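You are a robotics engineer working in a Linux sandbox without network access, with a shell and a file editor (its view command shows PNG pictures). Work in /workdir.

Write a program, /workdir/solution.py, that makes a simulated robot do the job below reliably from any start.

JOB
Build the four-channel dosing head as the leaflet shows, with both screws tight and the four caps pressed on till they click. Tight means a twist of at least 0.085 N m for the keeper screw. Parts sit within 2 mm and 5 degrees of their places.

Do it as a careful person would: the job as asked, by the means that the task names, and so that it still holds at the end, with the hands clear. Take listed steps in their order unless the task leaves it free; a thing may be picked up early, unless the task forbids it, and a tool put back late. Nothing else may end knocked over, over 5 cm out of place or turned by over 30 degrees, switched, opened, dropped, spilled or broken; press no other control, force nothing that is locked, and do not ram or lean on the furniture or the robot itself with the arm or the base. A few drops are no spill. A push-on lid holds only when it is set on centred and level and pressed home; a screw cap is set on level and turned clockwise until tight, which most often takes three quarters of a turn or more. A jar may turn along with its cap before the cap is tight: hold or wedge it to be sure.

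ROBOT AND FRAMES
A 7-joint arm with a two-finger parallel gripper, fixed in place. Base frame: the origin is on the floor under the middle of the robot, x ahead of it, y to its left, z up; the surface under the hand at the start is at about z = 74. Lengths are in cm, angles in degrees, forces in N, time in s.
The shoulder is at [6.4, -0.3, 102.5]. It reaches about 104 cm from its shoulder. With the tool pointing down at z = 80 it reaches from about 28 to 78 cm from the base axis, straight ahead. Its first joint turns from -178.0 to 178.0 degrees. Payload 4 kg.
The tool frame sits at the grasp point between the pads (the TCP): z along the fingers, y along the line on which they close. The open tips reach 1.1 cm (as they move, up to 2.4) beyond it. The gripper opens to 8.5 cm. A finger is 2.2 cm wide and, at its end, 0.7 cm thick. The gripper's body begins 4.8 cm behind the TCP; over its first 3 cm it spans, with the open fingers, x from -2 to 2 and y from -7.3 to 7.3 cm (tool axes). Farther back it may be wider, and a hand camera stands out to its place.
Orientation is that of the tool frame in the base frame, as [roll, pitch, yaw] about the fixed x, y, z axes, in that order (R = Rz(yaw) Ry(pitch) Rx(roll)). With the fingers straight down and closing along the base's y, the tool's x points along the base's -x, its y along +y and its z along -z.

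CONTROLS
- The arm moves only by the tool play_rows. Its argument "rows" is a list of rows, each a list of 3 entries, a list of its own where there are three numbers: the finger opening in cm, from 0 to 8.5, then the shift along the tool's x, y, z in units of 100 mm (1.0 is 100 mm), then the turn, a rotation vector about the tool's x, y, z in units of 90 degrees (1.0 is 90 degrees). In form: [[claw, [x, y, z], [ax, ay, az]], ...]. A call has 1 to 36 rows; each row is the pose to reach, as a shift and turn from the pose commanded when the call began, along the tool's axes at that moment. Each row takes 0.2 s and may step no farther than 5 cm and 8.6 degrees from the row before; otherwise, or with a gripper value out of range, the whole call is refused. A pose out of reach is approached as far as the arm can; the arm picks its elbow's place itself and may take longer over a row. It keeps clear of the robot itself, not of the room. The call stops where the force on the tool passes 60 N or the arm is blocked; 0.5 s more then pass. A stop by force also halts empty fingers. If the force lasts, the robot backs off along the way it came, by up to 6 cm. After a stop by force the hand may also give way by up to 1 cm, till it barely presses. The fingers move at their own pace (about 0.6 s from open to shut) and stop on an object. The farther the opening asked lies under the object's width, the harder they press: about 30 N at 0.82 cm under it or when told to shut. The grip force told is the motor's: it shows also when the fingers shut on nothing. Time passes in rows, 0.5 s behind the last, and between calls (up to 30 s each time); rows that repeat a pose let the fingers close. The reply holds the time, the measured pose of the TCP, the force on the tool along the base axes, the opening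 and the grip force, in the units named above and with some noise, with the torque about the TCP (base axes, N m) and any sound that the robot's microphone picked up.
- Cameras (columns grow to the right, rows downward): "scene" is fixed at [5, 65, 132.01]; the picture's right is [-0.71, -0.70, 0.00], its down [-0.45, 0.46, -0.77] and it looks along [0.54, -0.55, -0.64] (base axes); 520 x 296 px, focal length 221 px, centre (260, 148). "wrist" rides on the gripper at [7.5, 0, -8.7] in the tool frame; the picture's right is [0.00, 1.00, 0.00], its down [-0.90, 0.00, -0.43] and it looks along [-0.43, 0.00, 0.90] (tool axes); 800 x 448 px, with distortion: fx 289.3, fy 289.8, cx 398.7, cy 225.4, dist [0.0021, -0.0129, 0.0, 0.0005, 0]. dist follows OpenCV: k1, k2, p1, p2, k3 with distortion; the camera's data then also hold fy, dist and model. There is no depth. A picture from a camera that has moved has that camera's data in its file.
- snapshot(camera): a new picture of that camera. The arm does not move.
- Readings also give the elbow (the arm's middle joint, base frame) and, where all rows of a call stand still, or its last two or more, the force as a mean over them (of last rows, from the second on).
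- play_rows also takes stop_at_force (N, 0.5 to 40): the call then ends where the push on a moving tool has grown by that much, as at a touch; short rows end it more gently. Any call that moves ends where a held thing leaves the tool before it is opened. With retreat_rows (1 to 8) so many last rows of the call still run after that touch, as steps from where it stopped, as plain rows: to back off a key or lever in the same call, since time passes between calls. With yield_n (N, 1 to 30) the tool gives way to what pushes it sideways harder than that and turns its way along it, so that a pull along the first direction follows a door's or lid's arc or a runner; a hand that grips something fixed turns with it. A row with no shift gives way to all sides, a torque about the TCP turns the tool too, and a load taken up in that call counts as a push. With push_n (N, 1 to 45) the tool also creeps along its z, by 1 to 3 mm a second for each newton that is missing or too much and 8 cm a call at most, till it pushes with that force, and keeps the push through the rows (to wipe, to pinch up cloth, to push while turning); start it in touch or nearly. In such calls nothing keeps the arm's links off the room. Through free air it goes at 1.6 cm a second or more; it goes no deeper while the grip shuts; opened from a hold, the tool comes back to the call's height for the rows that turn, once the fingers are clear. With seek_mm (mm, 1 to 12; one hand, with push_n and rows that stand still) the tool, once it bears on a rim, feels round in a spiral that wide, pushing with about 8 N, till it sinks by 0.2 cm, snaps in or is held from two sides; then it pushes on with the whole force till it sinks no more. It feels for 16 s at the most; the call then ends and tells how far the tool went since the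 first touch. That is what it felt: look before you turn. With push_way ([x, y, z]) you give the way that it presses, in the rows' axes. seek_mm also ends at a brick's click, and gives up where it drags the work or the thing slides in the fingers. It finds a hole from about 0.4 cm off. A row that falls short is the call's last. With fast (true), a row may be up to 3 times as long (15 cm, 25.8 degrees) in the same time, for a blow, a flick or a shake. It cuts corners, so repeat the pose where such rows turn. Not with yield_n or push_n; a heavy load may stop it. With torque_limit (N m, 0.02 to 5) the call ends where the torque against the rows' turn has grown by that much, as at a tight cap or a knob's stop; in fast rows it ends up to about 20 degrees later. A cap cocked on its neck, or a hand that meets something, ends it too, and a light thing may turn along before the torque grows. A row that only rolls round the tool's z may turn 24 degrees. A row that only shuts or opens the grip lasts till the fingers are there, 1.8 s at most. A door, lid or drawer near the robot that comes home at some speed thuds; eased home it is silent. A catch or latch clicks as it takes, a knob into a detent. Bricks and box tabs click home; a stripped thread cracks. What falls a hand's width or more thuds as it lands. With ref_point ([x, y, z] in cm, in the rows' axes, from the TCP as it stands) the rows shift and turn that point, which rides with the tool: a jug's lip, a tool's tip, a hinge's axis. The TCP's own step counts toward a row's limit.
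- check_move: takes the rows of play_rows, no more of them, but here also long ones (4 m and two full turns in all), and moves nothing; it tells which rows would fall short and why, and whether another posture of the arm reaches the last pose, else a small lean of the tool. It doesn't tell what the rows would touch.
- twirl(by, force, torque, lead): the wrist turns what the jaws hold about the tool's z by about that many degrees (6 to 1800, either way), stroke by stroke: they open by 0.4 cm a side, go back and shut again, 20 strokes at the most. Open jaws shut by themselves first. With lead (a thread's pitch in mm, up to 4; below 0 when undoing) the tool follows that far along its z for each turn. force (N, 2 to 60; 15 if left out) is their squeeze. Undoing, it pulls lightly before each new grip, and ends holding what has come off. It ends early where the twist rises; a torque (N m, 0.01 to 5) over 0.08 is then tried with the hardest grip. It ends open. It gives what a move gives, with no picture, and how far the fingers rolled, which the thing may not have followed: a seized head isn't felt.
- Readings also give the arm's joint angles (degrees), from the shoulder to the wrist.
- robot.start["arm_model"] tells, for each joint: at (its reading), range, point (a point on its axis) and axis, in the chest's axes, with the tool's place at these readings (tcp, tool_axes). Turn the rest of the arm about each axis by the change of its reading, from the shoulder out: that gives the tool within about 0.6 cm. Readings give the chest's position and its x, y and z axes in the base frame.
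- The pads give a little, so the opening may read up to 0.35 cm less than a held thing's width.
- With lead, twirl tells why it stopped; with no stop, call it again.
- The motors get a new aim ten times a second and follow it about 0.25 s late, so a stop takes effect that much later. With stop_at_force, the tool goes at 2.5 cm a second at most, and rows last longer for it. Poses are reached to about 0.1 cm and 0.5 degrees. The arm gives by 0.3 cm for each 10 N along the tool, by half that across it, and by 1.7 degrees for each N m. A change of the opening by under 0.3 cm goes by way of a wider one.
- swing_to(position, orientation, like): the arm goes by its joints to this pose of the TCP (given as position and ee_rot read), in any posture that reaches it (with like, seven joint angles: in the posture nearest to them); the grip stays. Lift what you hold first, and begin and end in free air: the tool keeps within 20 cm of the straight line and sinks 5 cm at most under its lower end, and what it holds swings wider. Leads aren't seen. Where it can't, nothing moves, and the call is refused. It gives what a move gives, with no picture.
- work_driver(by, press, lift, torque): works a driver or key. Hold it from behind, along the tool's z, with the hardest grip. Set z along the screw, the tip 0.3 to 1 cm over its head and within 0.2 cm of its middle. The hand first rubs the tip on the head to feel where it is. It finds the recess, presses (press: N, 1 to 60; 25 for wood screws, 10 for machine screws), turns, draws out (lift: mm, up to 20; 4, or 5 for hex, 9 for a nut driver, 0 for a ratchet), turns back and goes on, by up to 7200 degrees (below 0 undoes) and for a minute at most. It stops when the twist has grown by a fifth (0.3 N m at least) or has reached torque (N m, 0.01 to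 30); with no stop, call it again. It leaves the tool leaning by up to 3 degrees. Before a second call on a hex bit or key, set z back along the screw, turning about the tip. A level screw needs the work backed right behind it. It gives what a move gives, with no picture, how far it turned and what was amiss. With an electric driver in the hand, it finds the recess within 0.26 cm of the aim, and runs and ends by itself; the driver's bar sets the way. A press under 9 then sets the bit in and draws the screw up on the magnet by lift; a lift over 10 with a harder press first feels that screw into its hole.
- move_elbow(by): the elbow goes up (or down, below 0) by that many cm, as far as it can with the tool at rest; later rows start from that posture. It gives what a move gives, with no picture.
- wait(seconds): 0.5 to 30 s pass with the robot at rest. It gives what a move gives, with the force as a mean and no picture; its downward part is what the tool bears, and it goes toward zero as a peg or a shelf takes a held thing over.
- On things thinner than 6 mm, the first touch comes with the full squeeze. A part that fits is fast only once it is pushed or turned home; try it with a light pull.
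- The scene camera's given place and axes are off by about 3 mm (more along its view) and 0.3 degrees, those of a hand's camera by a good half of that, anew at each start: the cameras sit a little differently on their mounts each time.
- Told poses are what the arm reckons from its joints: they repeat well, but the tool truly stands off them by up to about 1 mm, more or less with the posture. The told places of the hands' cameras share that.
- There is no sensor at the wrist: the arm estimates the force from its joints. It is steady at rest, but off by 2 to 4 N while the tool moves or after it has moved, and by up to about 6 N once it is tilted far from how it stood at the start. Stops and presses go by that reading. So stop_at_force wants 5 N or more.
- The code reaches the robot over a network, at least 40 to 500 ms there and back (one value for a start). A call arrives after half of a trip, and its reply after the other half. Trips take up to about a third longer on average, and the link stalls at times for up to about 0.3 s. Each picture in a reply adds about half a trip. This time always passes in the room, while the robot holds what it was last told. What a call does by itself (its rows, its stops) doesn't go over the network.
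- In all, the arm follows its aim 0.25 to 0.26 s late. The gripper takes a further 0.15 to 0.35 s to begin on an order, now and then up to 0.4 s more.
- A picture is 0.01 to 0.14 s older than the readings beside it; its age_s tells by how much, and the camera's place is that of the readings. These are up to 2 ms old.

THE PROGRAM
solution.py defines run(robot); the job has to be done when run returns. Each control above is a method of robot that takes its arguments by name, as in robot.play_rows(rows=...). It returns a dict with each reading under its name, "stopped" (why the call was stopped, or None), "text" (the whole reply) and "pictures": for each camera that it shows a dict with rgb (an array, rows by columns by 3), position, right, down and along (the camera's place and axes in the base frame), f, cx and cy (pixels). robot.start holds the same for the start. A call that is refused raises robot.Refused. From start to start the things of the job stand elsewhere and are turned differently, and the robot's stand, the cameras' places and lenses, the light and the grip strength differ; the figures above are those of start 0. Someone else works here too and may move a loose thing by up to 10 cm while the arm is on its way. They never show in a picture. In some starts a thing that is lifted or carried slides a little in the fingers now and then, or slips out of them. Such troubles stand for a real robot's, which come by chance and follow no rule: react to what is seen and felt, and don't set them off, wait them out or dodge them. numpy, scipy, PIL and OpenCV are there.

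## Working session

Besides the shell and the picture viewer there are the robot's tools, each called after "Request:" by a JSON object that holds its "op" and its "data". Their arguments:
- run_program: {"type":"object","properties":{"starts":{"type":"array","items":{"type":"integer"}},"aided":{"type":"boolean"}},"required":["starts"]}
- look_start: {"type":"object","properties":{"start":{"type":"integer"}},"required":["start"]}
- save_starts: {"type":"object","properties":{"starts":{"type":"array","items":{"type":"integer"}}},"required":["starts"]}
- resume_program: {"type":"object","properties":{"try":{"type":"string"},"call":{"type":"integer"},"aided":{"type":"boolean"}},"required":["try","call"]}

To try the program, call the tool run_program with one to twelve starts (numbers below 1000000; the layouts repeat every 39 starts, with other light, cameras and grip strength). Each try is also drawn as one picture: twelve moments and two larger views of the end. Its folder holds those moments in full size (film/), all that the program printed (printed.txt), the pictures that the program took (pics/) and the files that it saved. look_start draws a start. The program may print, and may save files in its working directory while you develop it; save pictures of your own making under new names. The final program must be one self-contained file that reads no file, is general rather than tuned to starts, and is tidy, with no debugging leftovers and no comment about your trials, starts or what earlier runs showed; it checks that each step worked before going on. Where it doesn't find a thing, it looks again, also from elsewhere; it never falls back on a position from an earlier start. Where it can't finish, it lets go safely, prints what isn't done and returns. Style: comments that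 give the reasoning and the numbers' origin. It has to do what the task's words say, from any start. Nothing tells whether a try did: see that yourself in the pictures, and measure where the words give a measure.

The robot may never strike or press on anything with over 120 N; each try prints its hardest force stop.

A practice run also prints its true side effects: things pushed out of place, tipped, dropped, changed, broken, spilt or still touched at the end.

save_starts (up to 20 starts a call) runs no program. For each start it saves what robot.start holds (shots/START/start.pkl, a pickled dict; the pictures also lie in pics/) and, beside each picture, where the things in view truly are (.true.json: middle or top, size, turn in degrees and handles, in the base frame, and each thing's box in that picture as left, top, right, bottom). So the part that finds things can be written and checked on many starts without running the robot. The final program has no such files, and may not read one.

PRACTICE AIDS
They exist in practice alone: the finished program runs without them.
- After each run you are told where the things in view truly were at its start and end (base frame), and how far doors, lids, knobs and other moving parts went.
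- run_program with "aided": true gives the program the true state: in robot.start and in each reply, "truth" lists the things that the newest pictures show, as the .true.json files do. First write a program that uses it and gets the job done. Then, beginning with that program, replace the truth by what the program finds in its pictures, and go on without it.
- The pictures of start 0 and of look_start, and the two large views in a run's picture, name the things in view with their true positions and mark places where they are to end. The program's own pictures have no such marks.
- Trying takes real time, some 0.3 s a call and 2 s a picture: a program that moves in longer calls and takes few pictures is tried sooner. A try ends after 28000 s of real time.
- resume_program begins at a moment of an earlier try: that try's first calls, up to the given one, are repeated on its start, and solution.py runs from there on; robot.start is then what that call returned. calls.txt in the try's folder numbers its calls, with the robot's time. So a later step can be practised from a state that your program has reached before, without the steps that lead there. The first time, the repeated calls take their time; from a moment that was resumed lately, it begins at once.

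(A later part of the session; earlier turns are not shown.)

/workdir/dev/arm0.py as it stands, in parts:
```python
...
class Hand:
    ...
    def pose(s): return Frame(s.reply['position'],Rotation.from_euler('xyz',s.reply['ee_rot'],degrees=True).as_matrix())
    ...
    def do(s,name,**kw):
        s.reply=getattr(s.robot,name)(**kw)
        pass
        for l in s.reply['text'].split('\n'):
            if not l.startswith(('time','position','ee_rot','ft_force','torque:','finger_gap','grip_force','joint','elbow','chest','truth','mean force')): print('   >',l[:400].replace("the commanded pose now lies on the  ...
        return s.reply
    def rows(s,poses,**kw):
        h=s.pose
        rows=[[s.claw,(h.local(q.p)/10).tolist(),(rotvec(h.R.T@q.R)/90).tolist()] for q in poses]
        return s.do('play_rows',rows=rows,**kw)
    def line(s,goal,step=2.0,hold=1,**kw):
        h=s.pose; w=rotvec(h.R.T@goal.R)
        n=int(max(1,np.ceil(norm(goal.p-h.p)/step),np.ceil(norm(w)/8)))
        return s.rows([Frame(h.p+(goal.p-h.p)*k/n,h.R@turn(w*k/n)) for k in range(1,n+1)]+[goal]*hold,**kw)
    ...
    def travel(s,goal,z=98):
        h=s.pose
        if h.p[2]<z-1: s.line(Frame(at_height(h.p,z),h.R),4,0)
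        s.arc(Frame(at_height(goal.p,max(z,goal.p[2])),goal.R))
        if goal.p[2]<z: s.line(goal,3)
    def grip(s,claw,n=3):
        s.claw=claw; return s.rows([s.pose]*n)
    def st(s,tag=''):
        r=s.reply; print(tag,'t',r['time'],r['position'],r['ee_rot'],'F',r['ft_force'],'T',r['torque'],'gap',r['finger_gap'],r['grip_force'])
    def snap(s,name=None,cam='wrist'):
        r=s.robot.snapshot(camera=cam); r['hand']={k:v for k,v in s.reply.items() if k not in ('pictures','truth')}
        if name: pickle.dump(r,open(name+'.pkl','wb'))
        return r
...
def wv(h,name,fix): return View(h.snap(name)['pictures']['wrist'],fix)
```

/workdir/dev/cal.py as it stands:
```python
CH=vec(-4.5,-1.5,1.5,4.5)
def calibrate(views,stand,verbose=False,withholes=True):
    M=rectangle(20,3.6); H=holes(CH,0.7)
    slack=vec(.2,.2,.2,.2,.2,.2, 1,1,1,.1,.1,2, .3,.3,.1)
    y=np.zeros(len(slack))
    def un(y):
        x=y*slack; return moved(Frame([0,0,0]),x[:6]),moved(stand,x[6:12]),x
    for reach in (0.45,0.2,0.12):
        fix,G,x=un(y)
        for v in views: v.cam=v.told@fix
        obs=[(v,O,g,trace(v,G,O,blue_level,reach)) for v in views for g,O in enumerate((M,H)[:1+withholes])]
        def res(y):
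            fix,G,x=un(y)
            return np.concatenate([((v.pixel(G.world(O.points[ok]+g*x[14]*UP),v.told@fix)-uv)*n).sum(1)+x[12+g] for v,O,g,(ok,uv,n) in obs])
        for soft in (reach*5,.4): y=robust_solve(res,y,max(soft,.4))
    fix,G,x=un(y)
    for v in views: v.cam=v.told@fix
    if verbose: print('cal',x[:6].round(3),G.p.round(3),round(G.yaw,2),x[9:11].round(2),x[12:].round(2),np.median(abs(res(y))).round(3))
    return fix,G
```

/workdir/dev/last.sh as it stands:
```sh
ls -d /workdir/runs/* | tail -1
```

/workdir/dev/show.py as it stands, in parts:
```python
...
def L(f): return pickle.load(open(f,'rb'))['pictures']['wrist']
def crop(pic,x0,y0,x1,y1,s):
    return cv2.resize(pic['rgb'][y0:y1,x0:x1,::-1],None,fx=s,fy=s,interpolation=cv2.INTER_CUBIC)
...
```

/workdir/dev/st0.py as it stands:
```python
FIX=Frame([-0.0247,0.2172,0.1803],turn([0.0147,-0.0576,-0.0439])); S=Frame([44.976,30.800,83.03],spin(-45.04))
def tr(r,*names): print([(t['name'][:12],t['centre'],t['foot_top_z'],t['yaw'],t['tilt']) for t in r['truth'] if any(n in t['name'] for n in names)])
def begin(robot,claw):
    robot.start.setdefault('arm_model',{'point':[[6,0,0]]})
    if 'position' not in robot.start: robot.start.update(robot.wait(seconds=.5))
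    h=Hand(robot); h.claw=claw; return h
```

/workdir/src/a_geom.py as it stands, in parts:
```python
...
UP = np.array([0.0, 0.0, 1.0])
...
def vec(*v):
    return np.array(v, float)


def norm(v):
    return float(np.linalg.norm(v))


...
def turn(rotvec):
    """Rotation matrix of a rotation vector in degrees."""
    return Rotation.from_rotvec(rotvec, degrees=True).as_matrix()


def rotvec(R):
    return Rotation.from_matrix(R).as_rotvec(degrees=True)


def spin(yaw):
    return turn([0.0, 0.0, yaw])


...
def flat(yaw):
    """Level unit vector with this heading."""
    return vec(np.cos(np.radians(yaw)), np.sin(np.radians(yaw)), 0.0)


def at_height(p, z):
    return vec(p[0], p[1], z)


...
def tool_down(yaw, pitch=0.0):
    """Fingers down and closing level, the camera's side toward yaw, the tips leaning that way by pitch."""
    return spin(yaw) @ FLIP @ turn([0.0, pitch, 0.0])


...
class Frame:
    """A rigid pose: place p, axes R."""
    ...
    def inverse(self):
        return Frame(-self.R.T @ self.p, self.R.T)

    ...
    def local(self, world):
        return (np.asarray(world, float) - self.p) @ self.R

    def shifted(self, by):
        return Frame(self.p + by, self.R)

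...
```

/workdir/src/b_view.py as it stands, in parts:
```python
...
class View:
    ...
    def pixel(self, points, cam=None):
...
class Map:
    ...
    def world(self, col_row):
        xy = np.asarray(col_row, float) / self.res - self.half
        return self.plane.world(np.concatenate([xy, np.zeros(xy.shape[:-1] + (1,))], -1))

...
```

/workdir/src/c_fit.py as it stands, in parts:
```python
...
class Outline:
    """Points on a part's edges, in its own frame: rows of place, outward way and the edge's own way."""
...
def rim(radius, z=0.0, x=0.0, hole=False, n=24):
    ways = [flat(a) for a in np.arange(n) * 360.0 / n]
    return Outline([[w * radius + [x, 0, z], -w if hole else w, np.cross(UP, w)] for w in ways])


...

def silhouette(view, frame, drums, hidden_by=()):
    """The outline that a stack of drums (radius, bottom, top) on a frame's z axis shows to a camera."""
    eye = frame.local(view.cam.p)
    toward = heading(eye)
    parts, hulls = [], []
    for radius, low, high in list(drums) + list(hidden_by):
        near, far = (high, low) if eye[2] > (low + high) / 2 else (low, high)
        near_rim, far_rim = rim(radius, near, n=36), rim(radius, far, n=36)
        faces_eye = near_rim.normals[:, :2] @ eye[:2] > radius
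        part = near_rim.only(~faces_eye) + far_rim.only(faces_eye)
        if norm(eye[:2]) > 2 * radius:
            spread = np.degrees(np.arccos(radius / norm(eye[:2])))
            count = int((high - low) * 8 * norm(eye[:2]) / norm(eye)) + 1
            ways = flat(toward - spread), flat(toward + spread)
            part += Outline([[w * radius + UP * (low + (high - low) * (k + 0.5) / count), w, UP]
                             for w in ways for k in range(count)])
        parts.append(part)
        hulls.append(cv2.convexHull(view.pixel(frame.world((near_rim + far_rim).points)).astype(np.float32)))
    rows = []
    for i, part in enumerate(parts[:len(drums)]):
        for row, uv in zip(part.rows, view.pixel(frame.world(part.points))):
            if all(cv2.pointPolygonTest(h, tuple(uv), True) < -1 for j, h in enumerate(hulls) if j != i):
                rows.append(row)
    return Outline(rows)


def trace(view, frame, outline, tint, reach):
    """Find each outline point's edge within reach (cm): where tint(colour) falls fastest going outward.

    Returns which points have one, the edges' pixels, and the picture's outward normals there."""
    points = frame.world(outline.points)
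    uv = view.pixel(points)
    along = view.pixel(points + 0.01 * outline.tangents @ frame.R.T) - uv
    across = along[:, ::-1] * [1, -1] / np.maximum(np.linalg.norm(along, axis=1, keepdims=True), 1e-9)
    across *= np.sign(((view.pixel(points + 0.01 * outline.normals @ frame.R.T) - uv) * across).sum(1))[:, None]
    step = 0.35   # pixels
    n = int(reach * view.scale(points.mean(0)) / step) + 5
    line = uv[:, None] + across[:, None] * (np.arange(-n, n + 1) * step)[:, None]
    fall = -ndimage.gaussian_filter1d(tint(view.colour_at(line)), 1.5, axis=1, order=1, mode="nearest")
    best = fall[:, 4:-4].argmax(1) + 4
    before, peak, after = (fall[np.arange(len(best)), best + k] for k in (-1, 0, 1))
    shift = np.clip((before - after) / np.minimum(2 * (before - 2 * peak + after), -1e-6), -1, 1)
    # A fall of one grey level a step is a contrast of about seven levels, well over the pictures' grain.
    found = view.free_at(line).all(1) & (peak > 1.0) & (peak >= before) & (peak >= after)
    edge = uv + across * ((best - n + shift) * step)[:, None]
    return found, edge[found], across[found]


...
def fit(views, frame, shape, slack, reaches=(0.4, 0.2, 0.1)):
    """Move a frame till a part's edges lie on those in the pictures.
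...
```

```bash
cd /workdir; python3 - <<'E'
import sys,glob; sys.path.insert(0,'/workdir/dev')
from show import *
d='runs/010_start0/'
r1=[crop(L(d+n+'.pkl'),360,200,440,310,4.8) for n in ('screw_pre','screw_held','screw_over','screw_in')]
r2=[crop(L(d+n+'.pkl'),320,30,480,350,2.4) for n in ('plate_held','plate_over','plate_done','screw_done')]
cv2.imwrite('v/a.png',np.vstack([np.hstack(r1),np.hstack(r2)]))
E
```

```text
(no output)
```

View /workdir/v/a.png

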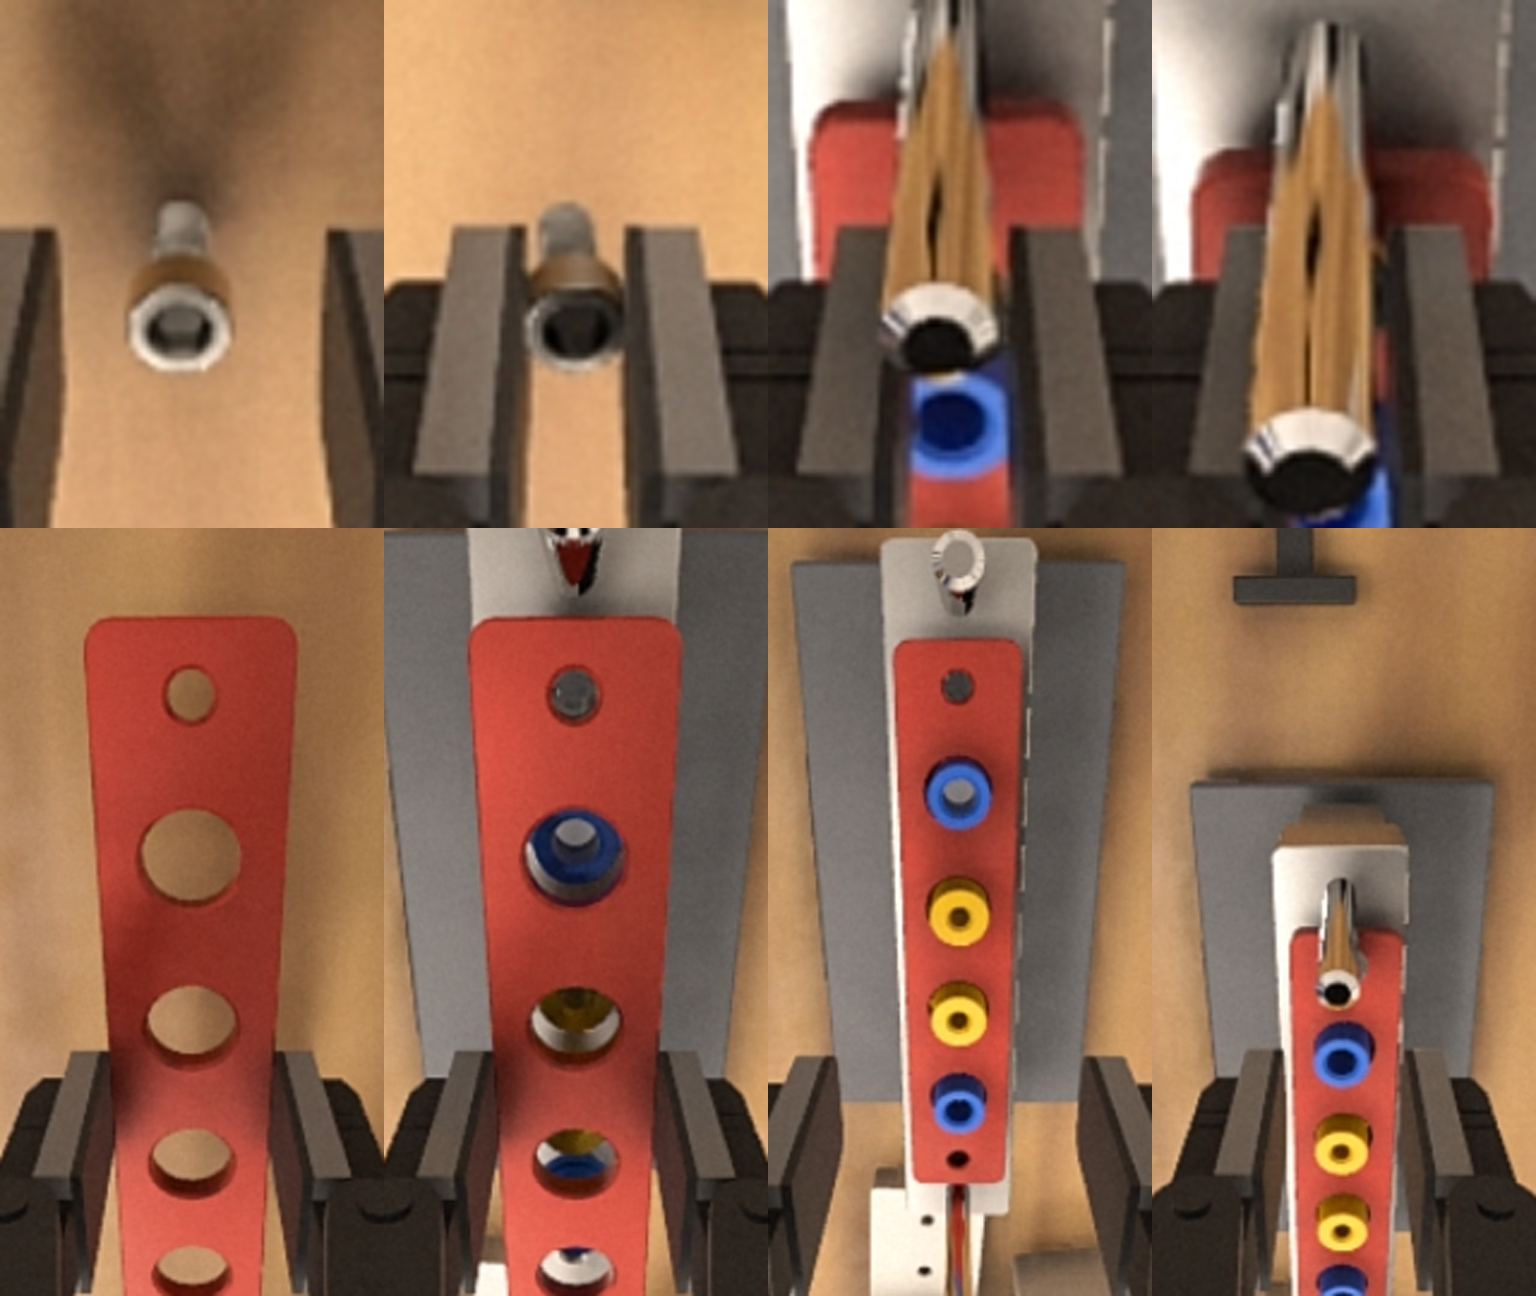

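```bash
cd /workdir; cat > dev/e5.py <<'E'
def run(robot):
    h=begin(robot,4.5)
    h.line(h.pose.shifted(UP*3),1,3)
    P0=h.pose; rng=np.random.default_rng(0)
    def seq(L):
        r=h.do('play_rows',rows=[[4.5,[x/10 for x in d],[0,0,0]] for d in L]); return np.r_[P0.local(r['position']),rotvec(P0.R.T@h.pose.R)]
    def show(n,E):
        E=np.array(E); print(n,'mean',E.mean(0).round(2),'sd',E.std(0).round(3),' x',E[:,0].round(2).tolist(),' y',E[:,1].round(2).tolist())
    Z=[0,0,0]
    def pre(): 
        o=rng.normal(0,1,2); return [[o[0],o[1],-1.5]]*2
    show('plain',[seq(pre()+[[0,0,-1.5]]*2+[[0,0,-1.5+.3*k] for k in range(1,6)]+[Z]*2) for _ in range(8)])
    show('plain-long',[seq(pre()+[[0,0,-1.5]]*2+[[0,0,-1.5+.3*k] for k in range(1,6)]+[Z]*10) for _ in range(8)])
    show('same',[seq([[1,1,-1.5]]*2+[[0,0,-1.5]]*2+[[0,0,-1.5+.3*k] for k in range(1,6)]+[Z]*2) for _ in range(8)])
    show('spiral',[seq(pre()+[[.3*(1-k/14)*np.cos(k*1.6),.3*(1-k/14)*np.sin(k*1.6),0] for k in range(14)]+[Z]*2) for _ in range(8)])
    show('slow',[seq(pre()+[[0,0,-1.]]*2+[[0,0,-1.+.08*k] for k in range(1,13)]+[Z]*2) for _ in range(8)])
    for t in range(5):
        seq(pre()+[Z]*2); goal=rng.normal(0,.1,3); out=[]; e=goal-np.r_[P0.local(h.pose.p)]; tot=np.zeros(3)
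        for i in range(6):
            out.append(e.round(2).tolist()); tot+=e
            e=goal-seq([e]*2)[:3]
        print('iter',out); seq([-tot])
E
cat src/a_geom.py src/b_view.py src/c_fit.py dev/arm0.py dev/cal.py dev/st0.py dev/e5.py > solution.py; grep -n snapshot runs/010_start0/calls.txt | tail -12
```

```text
100:100 150.9 s snapshot
107:107 159.1 s snapshot
138:138 203.9 s snapshot
143:143 211.1 s snapshot
148:148 218.4 s snapshot
152:152 225.9 s snapshot
155:155 230.1 s snapshot
158:158 233.4 s snapshot
161:161 237.3 s snapshot
166:166 243.9 s snapshot
168:168 247.1 s snapshot
171:171 250.6 s snapshot
```

Request:
{"op": "resume_program", "data": {"try": "runs/010_start0", "call": 151, "aided": true}}

```text
start 0: the program ran to its end; ended at 425 s after 81 calls; force stops 0; side effects: none; picture: runs/011_start0/film.png
truly, at the start (base frame, cm): wide syringe barrel middle [44.5, 50.9, 78.2], turned -50.0 degrees; wide plunger middle [71.5, 13.9, 78.6], turned -38.0 degrees; narrow syringe barrel middle [39.6, 56.7, 78.2], turned -50.0 degrees; narrow plunger middle [65.5, 18.6, 78.6], turned -38.0 degrees; narrow syringe barrel middle [42.0, 53.8, 78.2], turned -50.0 degrees; narrow plunger middle [68.5, 16.3, 78.6], turned -38.0 degrees; wide syringe barrel middle [46.9, 48.0, 78.2], turned -50.0 degrees; wide plunger middle [74.5, 11.6, 78.6], turned -38.0 degrees; keeper plate middle [22.4, 40.4, 74.3], turned -44.0 degrees; drive bar middle [32.7, 21.7, 75.7], turned -27.0 degrees; retaining cap middle [55.6, -1.2, 74.7], turned -174.0 degrees; retaining cap middle [52.3, 5.4, 74.7], turned 97.0 degrees; retaining cap middle [63.7, 28.9, 74.7], turned 117.0 degrees; retaining cap middle [43.4, 13.7, 74.7], turned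 46.0 degrees; keeper screw middle [50.7, 42.1, 75.0], turned 21.0 degrees; head stand middle [44.9, 30.8, 81.8], turned -45.0 degrees
truly, at the end (base frame, cm): wide syringe barrel middle [48.1, 27.6, 81.0], turned -45.0 degrees; wide plunger middle [71.5, 13.9, 78.6], turned -38.0 degrees; narrow syringe barrel middle [43.9, 31.8, 81.0], turned -45.0 degrees; narrow plunger middle [65.5, 18.6, 78.6], turned -38.0 degrees; narrow syringe barrel middle [46.0, 29.7, 81.0], turned -44.0 degrees; narrow plunger middle [68.5, 16.3, 78.6], turned -38.0 degrees; wide syringe barrel middle [41.7, 34.0, 81.0], turned -45.0 degrees; keeper plate middle [44.9, 30.8, 83.8], turned -45.0 degrees; drive bar middle [32.7, 21.7, 75.7], turned -27.0 degrees; retaining cap middle [63.7, 28.9, 74.7], turned 117.0 degrees; retaining cap middle [43.4, 13.7, 74.7], turned 46.0 degrees; keeper screw middle [50.7, 42.1, 75.0], turned 21.0 degrees; keeper screw middle [63.2, 4.3, 75.0], turned -26.0 degrees; head stand middle [44.9, 30.8, 81.8], turned -45.0 degrees; plate rest middle [32.7, 21.7, 74.6], turned -27.0 degrees; green hex driver middle [61.4, 11.3, 79.7], turned 42.0 degrees
plain mean [ 0.02  0.07 -0.03  0.01 -0.   -0.  ] sd [0.018 0.016 0.019 0.033 0.    0.   ]  x [0.01, 0.01, -0.01, 0.04, 0.03, -0.01, 0.02, 0.04]  y [0.06, 0.06, 0.06, 0.08, 0.1, 0.06, 0.05, 0.06]
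plain-long mean [ 0.03  0.06 -0.04  0.    0.    0.  ] sd [0.015 0.035 0.012 0.    0.    0.   ]  x [0.02, 0.01, 0.05, 0.03, 0.0, 0.04, 0.04, 0.01]  y [0.09, 0.08, 0.02, 0.08, 0.06, 0.1, -0.01, 0.07]
same mean [ 0.02  0.04 -0.03  0.    0.    0.  ] sd [0.015 0.021 0.013 0.    0.    0.   ]  x [0.04, 0.03, 0.01, 0.01, 0.01, -0.01, 0.04, 0.03]  y [0.04, 0.04, 0.07, 0.05, 0.01, 0.04, 0.01, 0.06]
spiral mean [ 0.04  0.03 -0.05  0.    0.    0.  ] sd [0.028 0.019 0.026 0.    0.    0.   ]  x [0.08, 0.02, 0.03, 0.06, 0.06, 0.04, 0.0, 0.0]  y [0.02, 0.06, 0.04, 0.01, 0.01, 0.03, 0.04, 0.01]
slow mean [ 0.    0.03 -0.06  0.1  -0.1   0.1 ] sd [0.023 0.022 0.028 0.    0.    0.   ]  x [0.01, 0.01, -0.04, -0.01, 0.0, 0.01, -0.02, 0.04]  y [0.01, 0.04, 0.04, 0.04, 0.01, 0.0, 0.08, 0.03]
iter [[0.12, 0.14, 0.06], [-0.0, -0.09, 0.08], [-0.01, 0.03, -0.02], [-0.0, 0.03, -0.03], [-0.0, 0.03, -0.02], [-0.0, -0.09, 0.07]]
iter [[0.05, 0.04, -0.06], [-0.02, 0.01, 0.11], [-0.03, 0.02, -0.07], [0.08, 0.02, -0.04], [-0.03, 0.0, 0.05], [-0.02, 0.01, 0.04]]
iter [[-0.11, 0.05, 0.06], [-0.0, 0.06, -0.07], [-0.0, -0.06, 0.07], [-0.02, -0.03, -0.08], [-0.01, 0.05, 0.05], [0.09, -0.06, 0.04]]
iter [[-0.11, -0.1, -0.08], [-0.04, -0.01, 0.02], [0.08, -0.02, -0.01], [-0.02, -0.02, 0.01], [-0.03, 0.04, 0.0], [-0.03, 0.04, -0.02]]
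iter [[0.04, 0.12, -0.06], [0.06, -0.01, 0.05], [-0.06, 0.01, 0.04], [-0.06, 0.02, -0.07], [0.04, -0.1, 0.04], [0.05, -0.01, -0.02]]
```

```bash
cd /workdir; d=$(dev/last.sh); echo $d; head -c 900 $d/printed.txt
```

```text
/workdir/runs/011_start0
plain mean [ 0.02  0.07 -0.03  0.01 -0.   -0.  ] sd [0.018 0.016 0.019 0.033 0.    0.   ]  x [0.01, 0.01, -0.01, 0.04, 0.03, -0.01, 0.02, 0.04]  y [0.06, 0.06, 0.06, 0.08, 0.1, 0.06, 0.05, 0.06]
plain-long mean [ 0.03  0.06 -0.04  0.    0.    0.  ] sd [0.015 0.035 0.012 0.    0.    0.   ]  x [0.02, 0.01, 0.05, 0.03, 0.0, 0.04, 0.04, 0.01]  y [0.09, 0.08, 0.02, 0.08, 0.06, 0.1, -0.01, 0.07]
same mean [ 0.02  0.04 -0.03  0.    0.    0.  ] sd [0.015 0.021 0.013 0.    0.    0.   ]  x [0.04, 0.03, 0.01, 0.01, 0.01, -0.01, 0.04, 0.03]  y [0.04, 0.04, 0.07, 0.05, 0.01, 0.04, 0.01, 0.06]
spiral mean [ 0.04  0.03 -0.05  0.    0.    0.  ] sd [0.028 0.019 0.026 0.    0.    0.   ]  x [0.08, 0.02, 0.03, 0.06, 0.06, 0.04, 0.0, 0.0]  y [0.02, 0.06, 0.04, 0.01, 0.01, 0.03, 0.04, 0.01]
slow mean [ 0.    0.03 -0.06  0.1  -0.1   0.1 ] sd [0.023 0.022 0.028 0.    0.    0.   ]  x [0.01, 0.01, -0.04, -0.01, 0
```

```bash
cd /workdir; sed -i '1s/.*/FIX=Frame([-0.0247,0.131,0.0],turn([0.0147,-0.0576,-0.0439])); S=Frame([44.976,30.800,83.23],spin(-45.04))/' dev/st0.py
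cat >> dev/arm0.py <<'E'
def land(h,goal,tip=vec(0,0,0),n=4,tol=0.03):
    h.line(goal.shifted(UP*1),2,0); h.line(goal,.35,1); E=[]
    for i in range(n+1):
        e=goal.world(tip)-h.pose.world(tip); E.append(e.round(2).tolist())
        if norm(e[:2])<tol or i==n: break
        q=h.pose.shifted(e)
        h.rows([q.shifted(UP*z) for z in (.7,.7,.45,.2,0,0)])
    print('   land',E,rotvec(goal.R@h.pose.R.T).round(2))
E
cat > dev/e6.py <<'E'
def run(robot):
    h=begin(robot,2.5)
    for k,(p,sx,yaw) in enumerate((([50.7,42.1],6.9,135),([63.2,4.3],-6.9,-45))):
        R=tool_down(yaw); p=vec(*p,76.13); h.claw=2.5
        h.travel(Frame(p+UP*5-R[:,0]*3,R),94); v=wv(h,'screw_look%d'%k,FIX)
        f,q=fit([v],Frame(p),lambda v,f:[(rim(.49),blue_level)],[.5,.5,0,0,0,0]); print(f.p,q)
        G=Frame(at_height(f.p,77.75),R); h.line(G.shifted(UP*2)); land(h,G,vec(0,0,2)); h.st('pre'); part=h.pose.inverse()@f
        h.grip(0); h.st('grip'); part.p[1]=0
        h.line(G.shifted(UP*5),1); tr(h.snap('screw_held%d'%k),'keeper screw')
        goal=Frame(at_height(S.world([sx,0,0]),84.13+2.1+.2),spin(S.yaw+(180 if sx>0 else 0)-yaw))@part.inverse()
        h.travel(goal.shifted(UP*2),96); land(h,goal,part.world([0,0,-2.1])); h.st('over'); tr(h.snap('screw_over%d'%k),'keeper screw')
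        h.line(h.pose.shifted(-UP*.8),.2,1); h.st('mid')
        h.line(h.pose.shifted(-UP*1.2),.06,0,stop_at_force=5); h.st('in'); tr(h.snap('screw_in%d'%k),'keeper screw')
        if k==1:
            h.line(Frame(h.pose.p,h.pose.R@turn([0,0,15])),push_n=4); h.st('turned'); 
        h.grip(2.0); h.line(h.pose.shifted(UP*4)); tr(h.snap('screw_done%d'%k),'keeper screw')
E
cat src/a_geom.py src/b_view.py src/c_fit.py dev/arm0.py dev/cal.py dev/st0.py dev/e6.py > solution.py
```

```text
(no output)
```

Request:
{"op": "resume_program", "data": {"try": "runs/010_start0", "call": 151, "aided": true}}

```text
start 0: the program ran to its end; ended at 299 s after 50 calls; force stops 0; side effects: none; picture: runs/012_start0/film.png
truly, at the start (base frame, cm): wide syringe barrel middle [44.5, 50.9, 78.2], turned -50.0 degrees; wide plunger middle [71.5, 13.9, 78.6], turned -38.0 degrees; narrow syringe barrel middle [39.6, 56.7, 78.2], turned -50.0 degrees; narrow plunger middle [65.5, 18.6, 78.6], turned -38.0 degrees; narrow syringe barrel middle [42.0, 53.8, 78.2], turned -50.0 degrees; narrow plunger middle [68.5, 16.3, 78.6], turned -38.0 degrees; wide syringe barrel middle [46.9, 48.0, 78.2], turned -50.0 degrees; wide plunger middle [74.5, 11.6, 78.6], turned -38.0 degrees; keeper plate middle [22.4, 40.4, 74.3], turned -44.0 degrees; drive bar middle [32.7, 21.7, 75.7], turned -27.0 degrees; retaining cap middle [55.6, -1.2, 74.7], turned -174.0 degrees; retaining cap middle [52.3, 5.4, 74.7], turned 97.0 degrees; retaining cap middle [63.7, 28.9, 74.7], turned 117.0 degrees; retaining cap middle [43.4, 13.7, 74.7], turned 46.0 degrees; keeper screw middle [50.7, 42.1, 75.0], turned 21.0 degrees; head stand middle [44.9, 30.8, 81.8], turned -45.0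 degrees
truly, at the end (base frame, cm): wide syringe barrel middle [48.1, 27.6, 81.0], turned -45.0 degrees; narrow syringe barrel middle [43.8, 31.9, 81.0], turned -45.0 degrees; narrow syringe barrel middle [46.0, 29.7, 81.0], turned -45.0 degrees; wide syringe barrel middle [41.7, 34.0, 81.0], turned -45.0 degrees; keeper plate middle [44.8, 30.8, 83.8], turned -45.0 degrees; drive bar middle [32.7, 21.7, 75.7], turned -27.0 degrees; retaining cap middle [63.7, 28.9, 74.7], turned 117.0 degrees; keeper screw middle [49.8, 25.9, 84.2], turned 35.0 degrees; keeper screw middle [40.0, 35.7, 84.2], turned -40.0 degrees; head stand middle [44.9, 30.8, 81.8], turned -45.0 degrees; barrel holder middle [43.3, 52.3, 76.5], turned -50.0 degrees; plate rest middle [27.9, 45.6, 74.6], turned -45.0 degrees; plate rest middle [32.7, 21.7, 74.6], turned -27.0 degrees; leaflet middle [66.0, 53.3, 87.3], turned -41.0 degrees; green hex driver middle [61.4, 11.3, 79.7], turned 42.0 degrees; screw holder middle [58.8, 14.3, 75.7], turned -48.0 degrees
[50.67320309 42.26788459 76.13      ] 0.875
   land [[0.03, 0.03, -0.07], [-0.01, -0.01, 0.01]] [-0.07 -0.07  0.2 ]
pre t 235.3 [50.69, 42.28, 77.74] [-180.0, -0.1, 134.8] F [-1.6, -1.4, 2.0] T [-0.16, -0.28, 0.18] gap 2.48 0.0
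grip t 237.0 [50.69, 42.27, 77.74] [-180.0, -0.1, 134.8] F [-1.9, -1.5, 1.8] T [-0.02, -0.38, 0.2] gap 1.0 29.8
[('keeper screw', [50.7, 42.1, 80.1], [79.0, 81.2], 21.0, 2)]
   land [[0.01, 0.01, 0.06]] [ 0.07 -0.07 -0.44]
over t 246.5 [49.85, 25.91, 87.98] [-179.9, -0.1, 135.2] F [0.4, 0.2, 0.1] T [-0.2, -0.12, 0.33] gap 1.0 30.2
[('keeper screw', [49.9, 25.8, 85.3], [84.2, 86.4], 21.0, 2)]
mid t 248.5 [49.85, 25.92, 87.25] [-179.9, -0.1, 135.2] F [0.8, 0.3, 0.5] T [-0.12, -0.05, 0.21] gap 1.0 29.9
   > stopped in row 9: FORCE; 
in t 251.0 [49.82, 25.89, 86.75] [-179.9, -0.1, 135.2] F [0.4, -0.6, 0.5] T [-0.01, -0.11, 0.35] gap 0.96 29.5
[('keeper screw', [49.8, 25.9, 84.2], [83.1, 85.2], 35.0, 0)]
[('keeper screw', [49.8, 25.9, 84.2], [83.1, 85.2], 35.0, 0)]
[63.44659349  4.19659623 76.13      ] 0.625
   land [[-0.02, -0.0, 0.05]] [ 0.07  0.07 -0.2 ]
pre t 268.7 [63.46, 4.2, 77.7] [-180.0, -0.1, -44.8] F [-0.6, 0.8, 0.0] T [-0.29, -0.21, 0.37] gap 2.52 0.0
grip t 270.7 [63.47, 4.2, 77.73] [-180.0, -0.1, -44.8] F [-0.7, 1.0, 0.3] T [-0.22, -0.26, 0.38] gap 0.96 29.2
[('keeper screw', [63.3, 4.3, 80.1], [79.0, 81.2], -26.0, 3)]
   land [[0.06, 0.06, 0.05], [-0.01, -0.1, 0.0], [-0.01, 0.06, -0.03], [0.0, 0.03, 0.05], [-0.01, -0.07, -0.06]] [0.07 0.07 0.06]
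over t 289.1 [40.11, 35.75, 88.06] [-180.0, -0.2, -44.9] F [0.5, 0.6, 0.9] T [-0.05, -0.05, 0.43] gap 0.96 29.8
[('keeper screw', [39.9, 35.8, 85.4], [84.3, 86.5], -26.0, 3)]
mid t 291.1 [40.12, 35.71, 87.25] [-180.0, -0.1, -44.9] F [0.0, -0.8, 0.5] T [0.39, 0.03, 0.26] gap 0.96 29.9
   > stopped in row 9: FORCE; 
in t 293.5 [40.15, 35.58, 86.8] [-180.0, -0.2, -45.0] F [2.5, -3.0, -0.9] T [-0.03, 0.08, 0.3] gap 0.96 29.9
[('keeper screw', [40.0, 35.7, 84.2], [83.1, 85.2], -25.0, 0)]
turned t 295.2 [40.13, 35.57, 86.79] [179.8, -0.3, -59.7] F [-1.6, -5.6, 7.5] T [0.18, -0.14, 0.25] gap 0.96 30.3
[('keeper screw', [49.8, 25.9, 84.2], [83.1, 85.2], 35.0, 0), ('keeper screw', [40.0, 35.7, 84.2], [83.1, 85.2], -40.0, 0)]
```

```bash
cd /workdir; d=$(dev/last.sh); echo $d; tail -2 $d/calls.txt;  python3 - $d <<'E'
import sys,glob; sys.path.insert(0,'/workdir/dev')
from show import *
d=sys.argv[1]+'/'
r=[np.hstack([crop(L(d+n+'%d.pkl'%k),360,y,440,y+110,4.8) for n,y in (('screw_held',200),('screw_over',200),('screw_in',200),('screw_done',150))]) for k in (0,1)]
cv2.imwrite('v/a.png',np.vstack(r))
E
```

```text
/workdir/runs/012_start0
200 298.6 s play_rows
201 298.8 s snapshot
```

View /workdir/v/a.png

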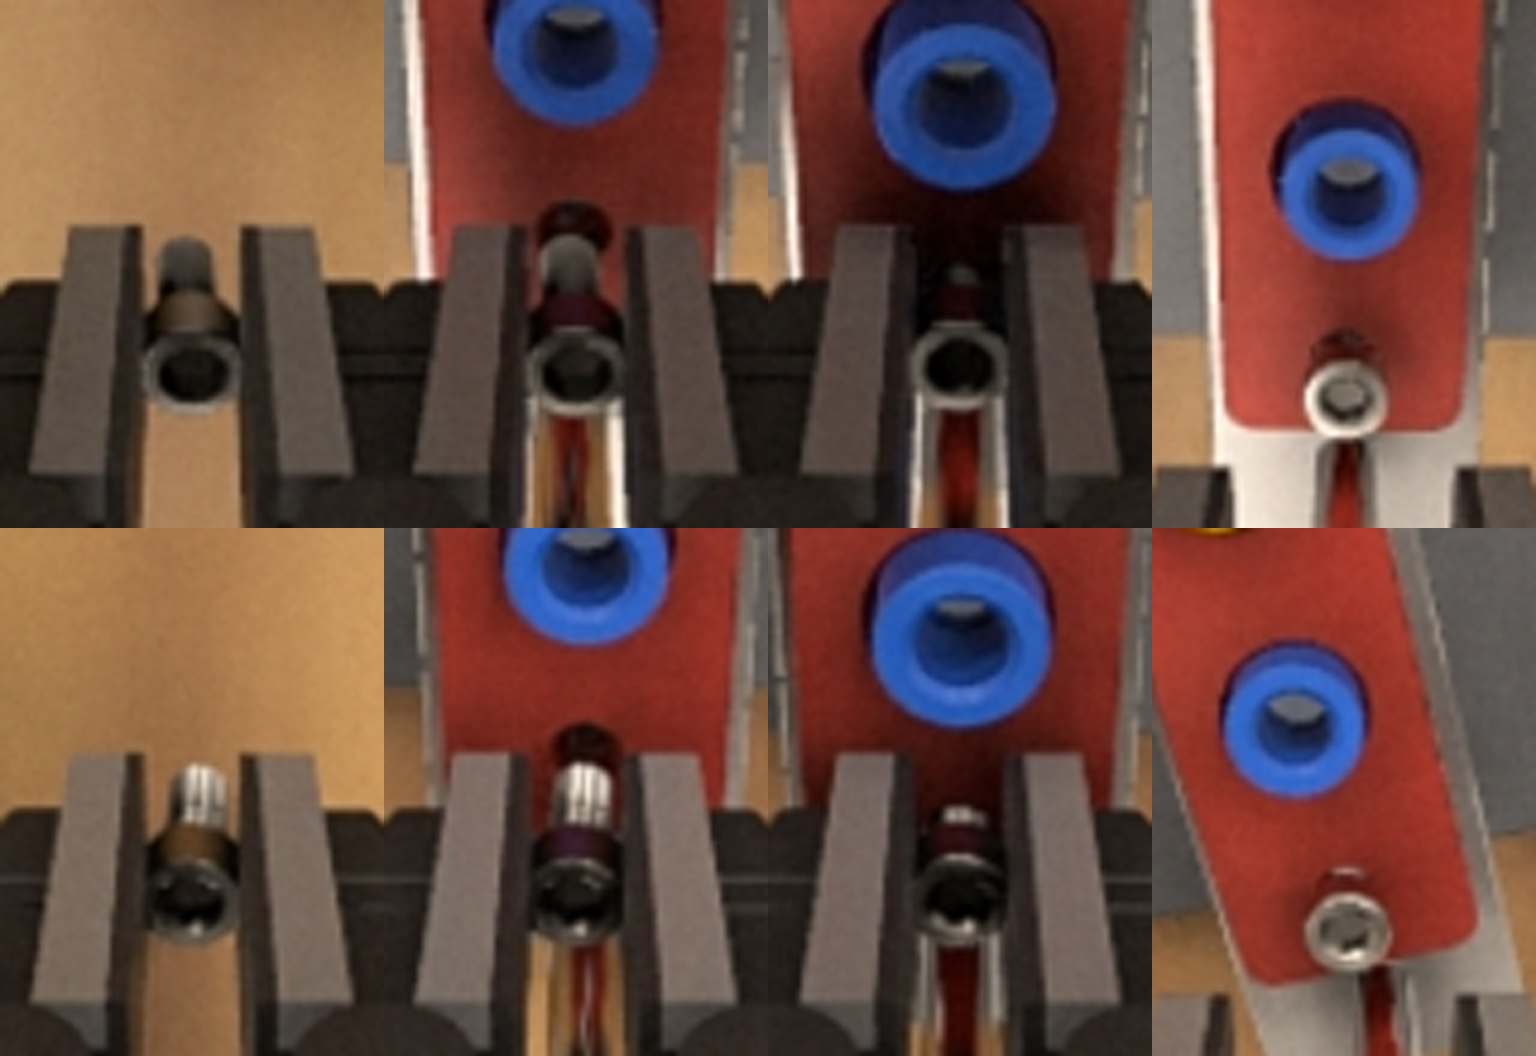

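```bash
cd /workdir; python3 - <<'E'
s=open('src/c_fit.py').read()
a=s.index("def silhouette"); b=s.index("def trace")
s=s[:a]+'''def drum(radius, low, high, x=0.0):
    """Corner points of an upright cylinder."""
    return np.r_[rim(radius, low, x, n=36).points, rim(radius, high, x, n=36).points]


def block(length, width, low, high, corner=0.0, edge=0.0):
    """Corner points of a box; its upright edges are rounded by corner, the level ones by edge."""
    points = []
    for bend in np.radians([0, 30, 60, 90] if edge else [0]):
        inset, drop = edge * (1 - np.cos(bend)), edge * (1 - np.sin(bend))
        for angle in np.arange(7.5, 360, 15.0):
            way = flat(angle)
            p = np.sign(way) * [length / 2 - corner, width / 2 - corner, 0] + way * (corner - inset)
            points += [p + UP * (low + drop), p + UP * (high - drop)]
    return np.array(points)


def silhouette(view, frame, solids, hidden_by=(), spacing=2.0):
    """The outer outline that convex solids (corner points in a frame) show, a point every few pixels."""
    eye = frame.local(view.cam.p)
    shown = [view.pixel(frame.world(s)).astype(np.float32) for s in list(solids) + list(hidden_by)]
    hulls = [cv2.convexHull(uv, returnPoints=False)[:, 0] for uv in shown]
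    rows = []
    for i, solid in enumerate(solids):
        ring = np.r_[hulls[i], hulls[i][0]]
        run = np.r_[0, np.cumsum(np.linalg.norm(np.diff(shown[i][ring], axis=0), axis=1))]
        marks = np.arange(spacing / 2, run[-1], max(spacing, run[-1] / 160))
        k = np.searchsorted(run, marks) - 1
        first, tangents = solid[ring[k]], solid[ring[k + 1]] - solid[ring[k]]
        points = first + tangents * ((marks - run[k]) / (run[k + 1] - run[k]))[:, None]
        tangents /= np.linalg.norm(tangents, axis=1, keepdims=True)
        normals = np.cross(tangents, points - eye)
        normals /= np.linalg.norm(normals, axis=1, keepdims=True)
        normals *= np.sign((normals * (points - solid.mean(0))).sum(1))[:, None]
        others = [shown[j][hull] for j, hull in enumerate(hulls) if j != i]
        rows += [row for row, uv in zip(zip(points, normals, tangents), view.pixel(frame.world(points)))
                 if all(cv2.pointPolygonTest(other, tuple(uv), True) < -1 for other in others)]
    return Outline(rows)


'''+s[b:]
open('src/c_fit.py','w').write(s)
E
cat > dev/e7.py <<'E'
def run(robot):
    h=begin(robot,4)
    p=vec(61.45,11.3,85.1); R=tool_down(42)
    h.travel(Frame(p+UP*7-R[:,0]*5,R),95); v=wv(h,'drv_look',FIX)
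    HD=block(6,1.8,-2.2,0,.3,.3)
    f,q=fit([v],Frame(p,spin(42)),lambda v,f:[(silhouette(v,f,[HD]),greenness)],[.5,.5,0,0,0,3]); print(f.p,f.yaw,q)
    G=Frame(at_height(f.p,85.3),tool_down(f.yaw)); h.line(G.shifted(UP*3.5)); land(h,G,vec(0,0,1.5)); h.st('pre')
    h.grip(0); h.st('grip')
    h.line(G.shifted(UP*5),1); h.st('up'); tr(h.snap('drv_held'),'driver')
    tip=vec(0,0,85.3-74.35)
    for k,sx in enumerate((6.9,-6.9)):
        R=tool_down(S.yaw+90)
        goal=Frame(at_height(S.world([sx,0,0]),85.25+.5)-R@tip,R)
        h.travel(goal.shifted(UP*2),103); land(h,goal,tip,1); h.st('over'); tr(h.snap('drv_over%d'%k),'keeper screw','driver')
        for j in range(3):
            r=h.do('work_driver',by=7200 if k else 720,press=10,lift=5,torque=0.15); h.st('worked'); print([x for x in r.keys() if x not in ('stopped','text','time','position','ee_rot','ft_force','torque','finger_gap','grip_force')] if j+k==0 else '',r['stopped'],r['joint angles'])
            tr(h.snap('drv_done%d_%d'%(k,j)),'keeper screw','driver','stand')
            if not k or r['stopped']: break
E
cat src/a_geom.py src/b_view.py src/c_fit.py dev/arm0.py dev/cal.py dev/st0.py dev/e7.py > solution.py
```

```text
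(no output)
```

Request:
{"op": "resume_program", "data": {"try": "runs/012_start0", "call": 200, "aided": true}}

```text
start 0: the program ran to its end; ended at 567 s after 32 calls; force stops 0; side effects: head driver is still touched; picture: runs/013_start0/film.png
truly, at the start (base frame, cm): wide syringe barrel middle [44.5, 50.9, 78.2], turned -50.0 degrees; wide plunger middle [71.5, 13.9, 78.6], turned -38.0 degrees; narrow syringe barrel middle [39.6, 56.7, 78.2], turned -50.0 degrees; narrow plunger middle [65.5, 18.6, 78.6], turned -38.0 degrees; narrow syringe barrel middle [42.0, 53.8, 78.2], turned -50.0 degrees; narrow plunger middle [68.5, 16.3, 78.6], turned -38.0 degrees; wide syringe barrel middle [46.9, 48.0, 78.2], turned -50.0 degrees; wide plunger middle [74.5, 11.6, 78.6], turned -38.0 degrees; keeper plate middle [22.4, 40.4, 74.3], turned -44.0 degrees; drive bar middle [32.7, 21.7, 75.7], turned -27.0 degrees; retaining cap middle [55.6, -1.2, 74.7], turned -174.0 degrees; retaining cap middle [52.3, 5.4, 74.7], turned 97.0 degrees; retaining cap middle [63.7, 28.9, 74.7], turned 117.0 degrees; retaining cap middle [43.4, 13.7, 74.7], turned 46.0 degrees; keeper screw middle [50.7, 42.1, 75.0], turned 21.0 degrees; head stand middle [44.9, 30.8, 81.8], turned -45.0 degrees
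truly, at the end (base frame, cm): wide syringe barrel middle [48.1, 27.6, 81.0], turned -45.0 degrees; narrow syringe barrel middle [43.8, 31.9, 81.0], turned -45.0 degrees; narrow syringe barrel middle [45.9, 29.7, 81.0], turned -45.0 degrees; wide syringe barrel middle [41.7, 33.9, 81.0], turned -45.0 degrees; keeper plate middle [44.8, 30.8, 84.0], turned -45.0 degrees; drive bar middle [32.7, 21.7, 75.7], turned -27.0 degrees; retaining cap middle [43.4, 13.7, 74.7], turned 46.0 degrees; keeper screw middle [49.8, 25.9, 84.1], turned -110.0 degrees; keeper screw middle [40.0, 35.7, 83.5], turned -162.0 degrees; green hex driver middle [39.9, 35.7, 89.5], turned -18.0 degrees; head stand middle [44.9, 30.8, 81.8], turned -45.0 degrees; barrel holder middle [43.3, 52.3, 76.5], turned -50.0 degrees; plate rest middle [27.9, 45.6, 74.6], turned -45.0 degrees; plate rest middle [32.7, 21.7, 74.6], turned -27.0 degrees; leaflet middle [66.0, 53.3, 87.3], turned -41.0 degrees; screw holder middle [58.9, 14.3, 75.7], turned -48.0 degrees
179.9, -0.1, 41.5] F [-0.5, -0.5, 0.7] T [-0.07, -0.23, 0.23] gap 1.8 30.1
[('green hex dr', [61.4, 11.3, 84.6], [79.2, 90.0], 42.0, 2)]
   land [[0.07, -0.02, -0.06], [-0.02, 0.06, 0.06]] [ 0.21 -0.21  0.26]
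over t 323.2 [49.91, 25.9, 96.64] [-180.0, 0.3, 44.7] F [-0.5, -0.3, 0.3] T [0.0, 0.04, 0.19] gap 1.8 29.5
[('keeper screw', [49.8, 25.9, 84.2], [83.1, 85.2], 35.0, 0), ('keeper screw', [40.0, 35.7, 84.2], [83.1, 85.2], -40.0, 0), ('green hex dr', [49.8, 25.8, 91.0], [85.6, 96.4], 45.0, 1)]
   > turned: 0.0
   > stopped: the bit has found no recess
worked t 386.6 [50.13, 25.66, 96.12] [-178.6, -0.8, 159.9] F [-0.5, -1.2, 1.2] T [0.23, -0.21, 0.19] gap 1.8 29.5
['mean force', 'joint angles', 'elbow', 'chest position', 'chest axes', 'turned', 'truth', 'pictures'] the bit has found no recess [-3.1, 52.6, -74.7, 76.6, 49.4, 87.9, 93.0]
[('keeper screw', [49.8, 25.9, 84.1], [83.1, 85.2], -110.0, 0), ('keeper screw', [40.0, 35.7, 84.2], [83.1, 85.2], -40.0, 0), ('green hex dr', [50.1, 25.6, 90.5], [85.0, 95.9], 160.0, 3), ('head stand', [44.9, 30.8, 81.8], [74.0, 89.6], -45.0, 0)]
   land [[-0.07, 0.05, -0.04], [0.03, -0.02, 0.02]] [0.14 0.28 0.26]
over t 397.7 [40.02, 35.73, 96.68] [179.7, -0.1, 44.7] F [0.2, 1.8, -1.4] T [-0.23, -0.03, 0.31] gap 1.8 29.8
[('keeper screw', [49.8, 25.9, 84.1], [83.1, 85.2], -110.0, 0), ('keeper screw', [40.0, 35.7, 84.2], [83.1, 85.2], -40.0, 0)]
   > turned: 381.0
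worked t 466.4 [39.86, 35.68, 96.45] [-179.7, 0.0, -146.6] F [-2.2, -0.3, 0.1] T [-0.1, -0.39, 0.16] gap 1.8 29.6
 None [72.1, 32.4, 42.0, 84.9, -22.0, 71.2, -174.0]
[('keeper screw', [49.8, 25.9, 84.1], [83.1, 85.2], -110.0, 0), ('keeper screw', [40.0, 35.7, 84.0], [82.9, 85.0], 40.0, 0)]
   > turned: 907.0
worked t 515.6 [39.9, 35.7, 96.16] [-179.8, -0.4, -134.8] F [1.4, -1.0, 0.0] T [0.07, 0.12, 0.16] gap 1.8 30.0
 None [56.5, 29.3, 16.0, 84.1, -8.1, 68.1, -174.2]
[('keeper screw', [49.8, 25.9, 84.1], [83.1, 85.2], -110.0, 0), ('keeper screw', [40.0, 35.7, 83.7], [82.7, 84.8], -126.0, 0)]
   > turned: 769.0
   > stopped: the twist has grown
worked t 566.8 [39.99, 35.69, 95.13] [-179.8, -0.2, -17.6] F [0.4, -0.5, 1.1] T [0.04, -0.16, 0.3] gap 1.8 29.8
 the twist has grown [25.5, 33.7, -34.4, 84.5, 20.0, 67.7, -80.6]
[('keeper screw', [49.8, 25.9, 84.1], [83.1, 85.2], -110.0, 0), ('keeper screw', [40.0, 35.7, 83.5], [82.5, 84.6], -162.0, 0), ('green hex dr', [39.9, 35.7, 89.5], [84.1, 94.9], -18.0, 1), ('head stand', [44.9, 30.8, 81.8], [74.0, 89.6], -45.0, 0)]
```

```bash
cd /workdir; d=$(dev/last.sh); echo $d; tail -22 $d/calls.txt | tr '\n' ';'
```

```text
/workdir/runs/013_start0
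211 315.5 s play_rows;212 317.4 s play_rows;213 318.8 s play_rows;214 319.8 s play_rows;215 321.3 s play_rows;216 323.2 s play_rows;217 323.4 s snapshot;218 386.6 s work_driver;219 386.7 s snapshot;220 387.9 s play_rows;221 392.1 s play_rows;222 393.4 s play_rows;223 394.3 s play_rows;224 395.8 s play_rows;225 397.7 s play_rows;226 397.9 s snapshot;227 466.4 s work_driver;228 466.6 s snapshot;229 515.6 s work_driver;230 515.8 s snapshot;231 566.8 s work_driver;232 567.0 s snapshot;
```

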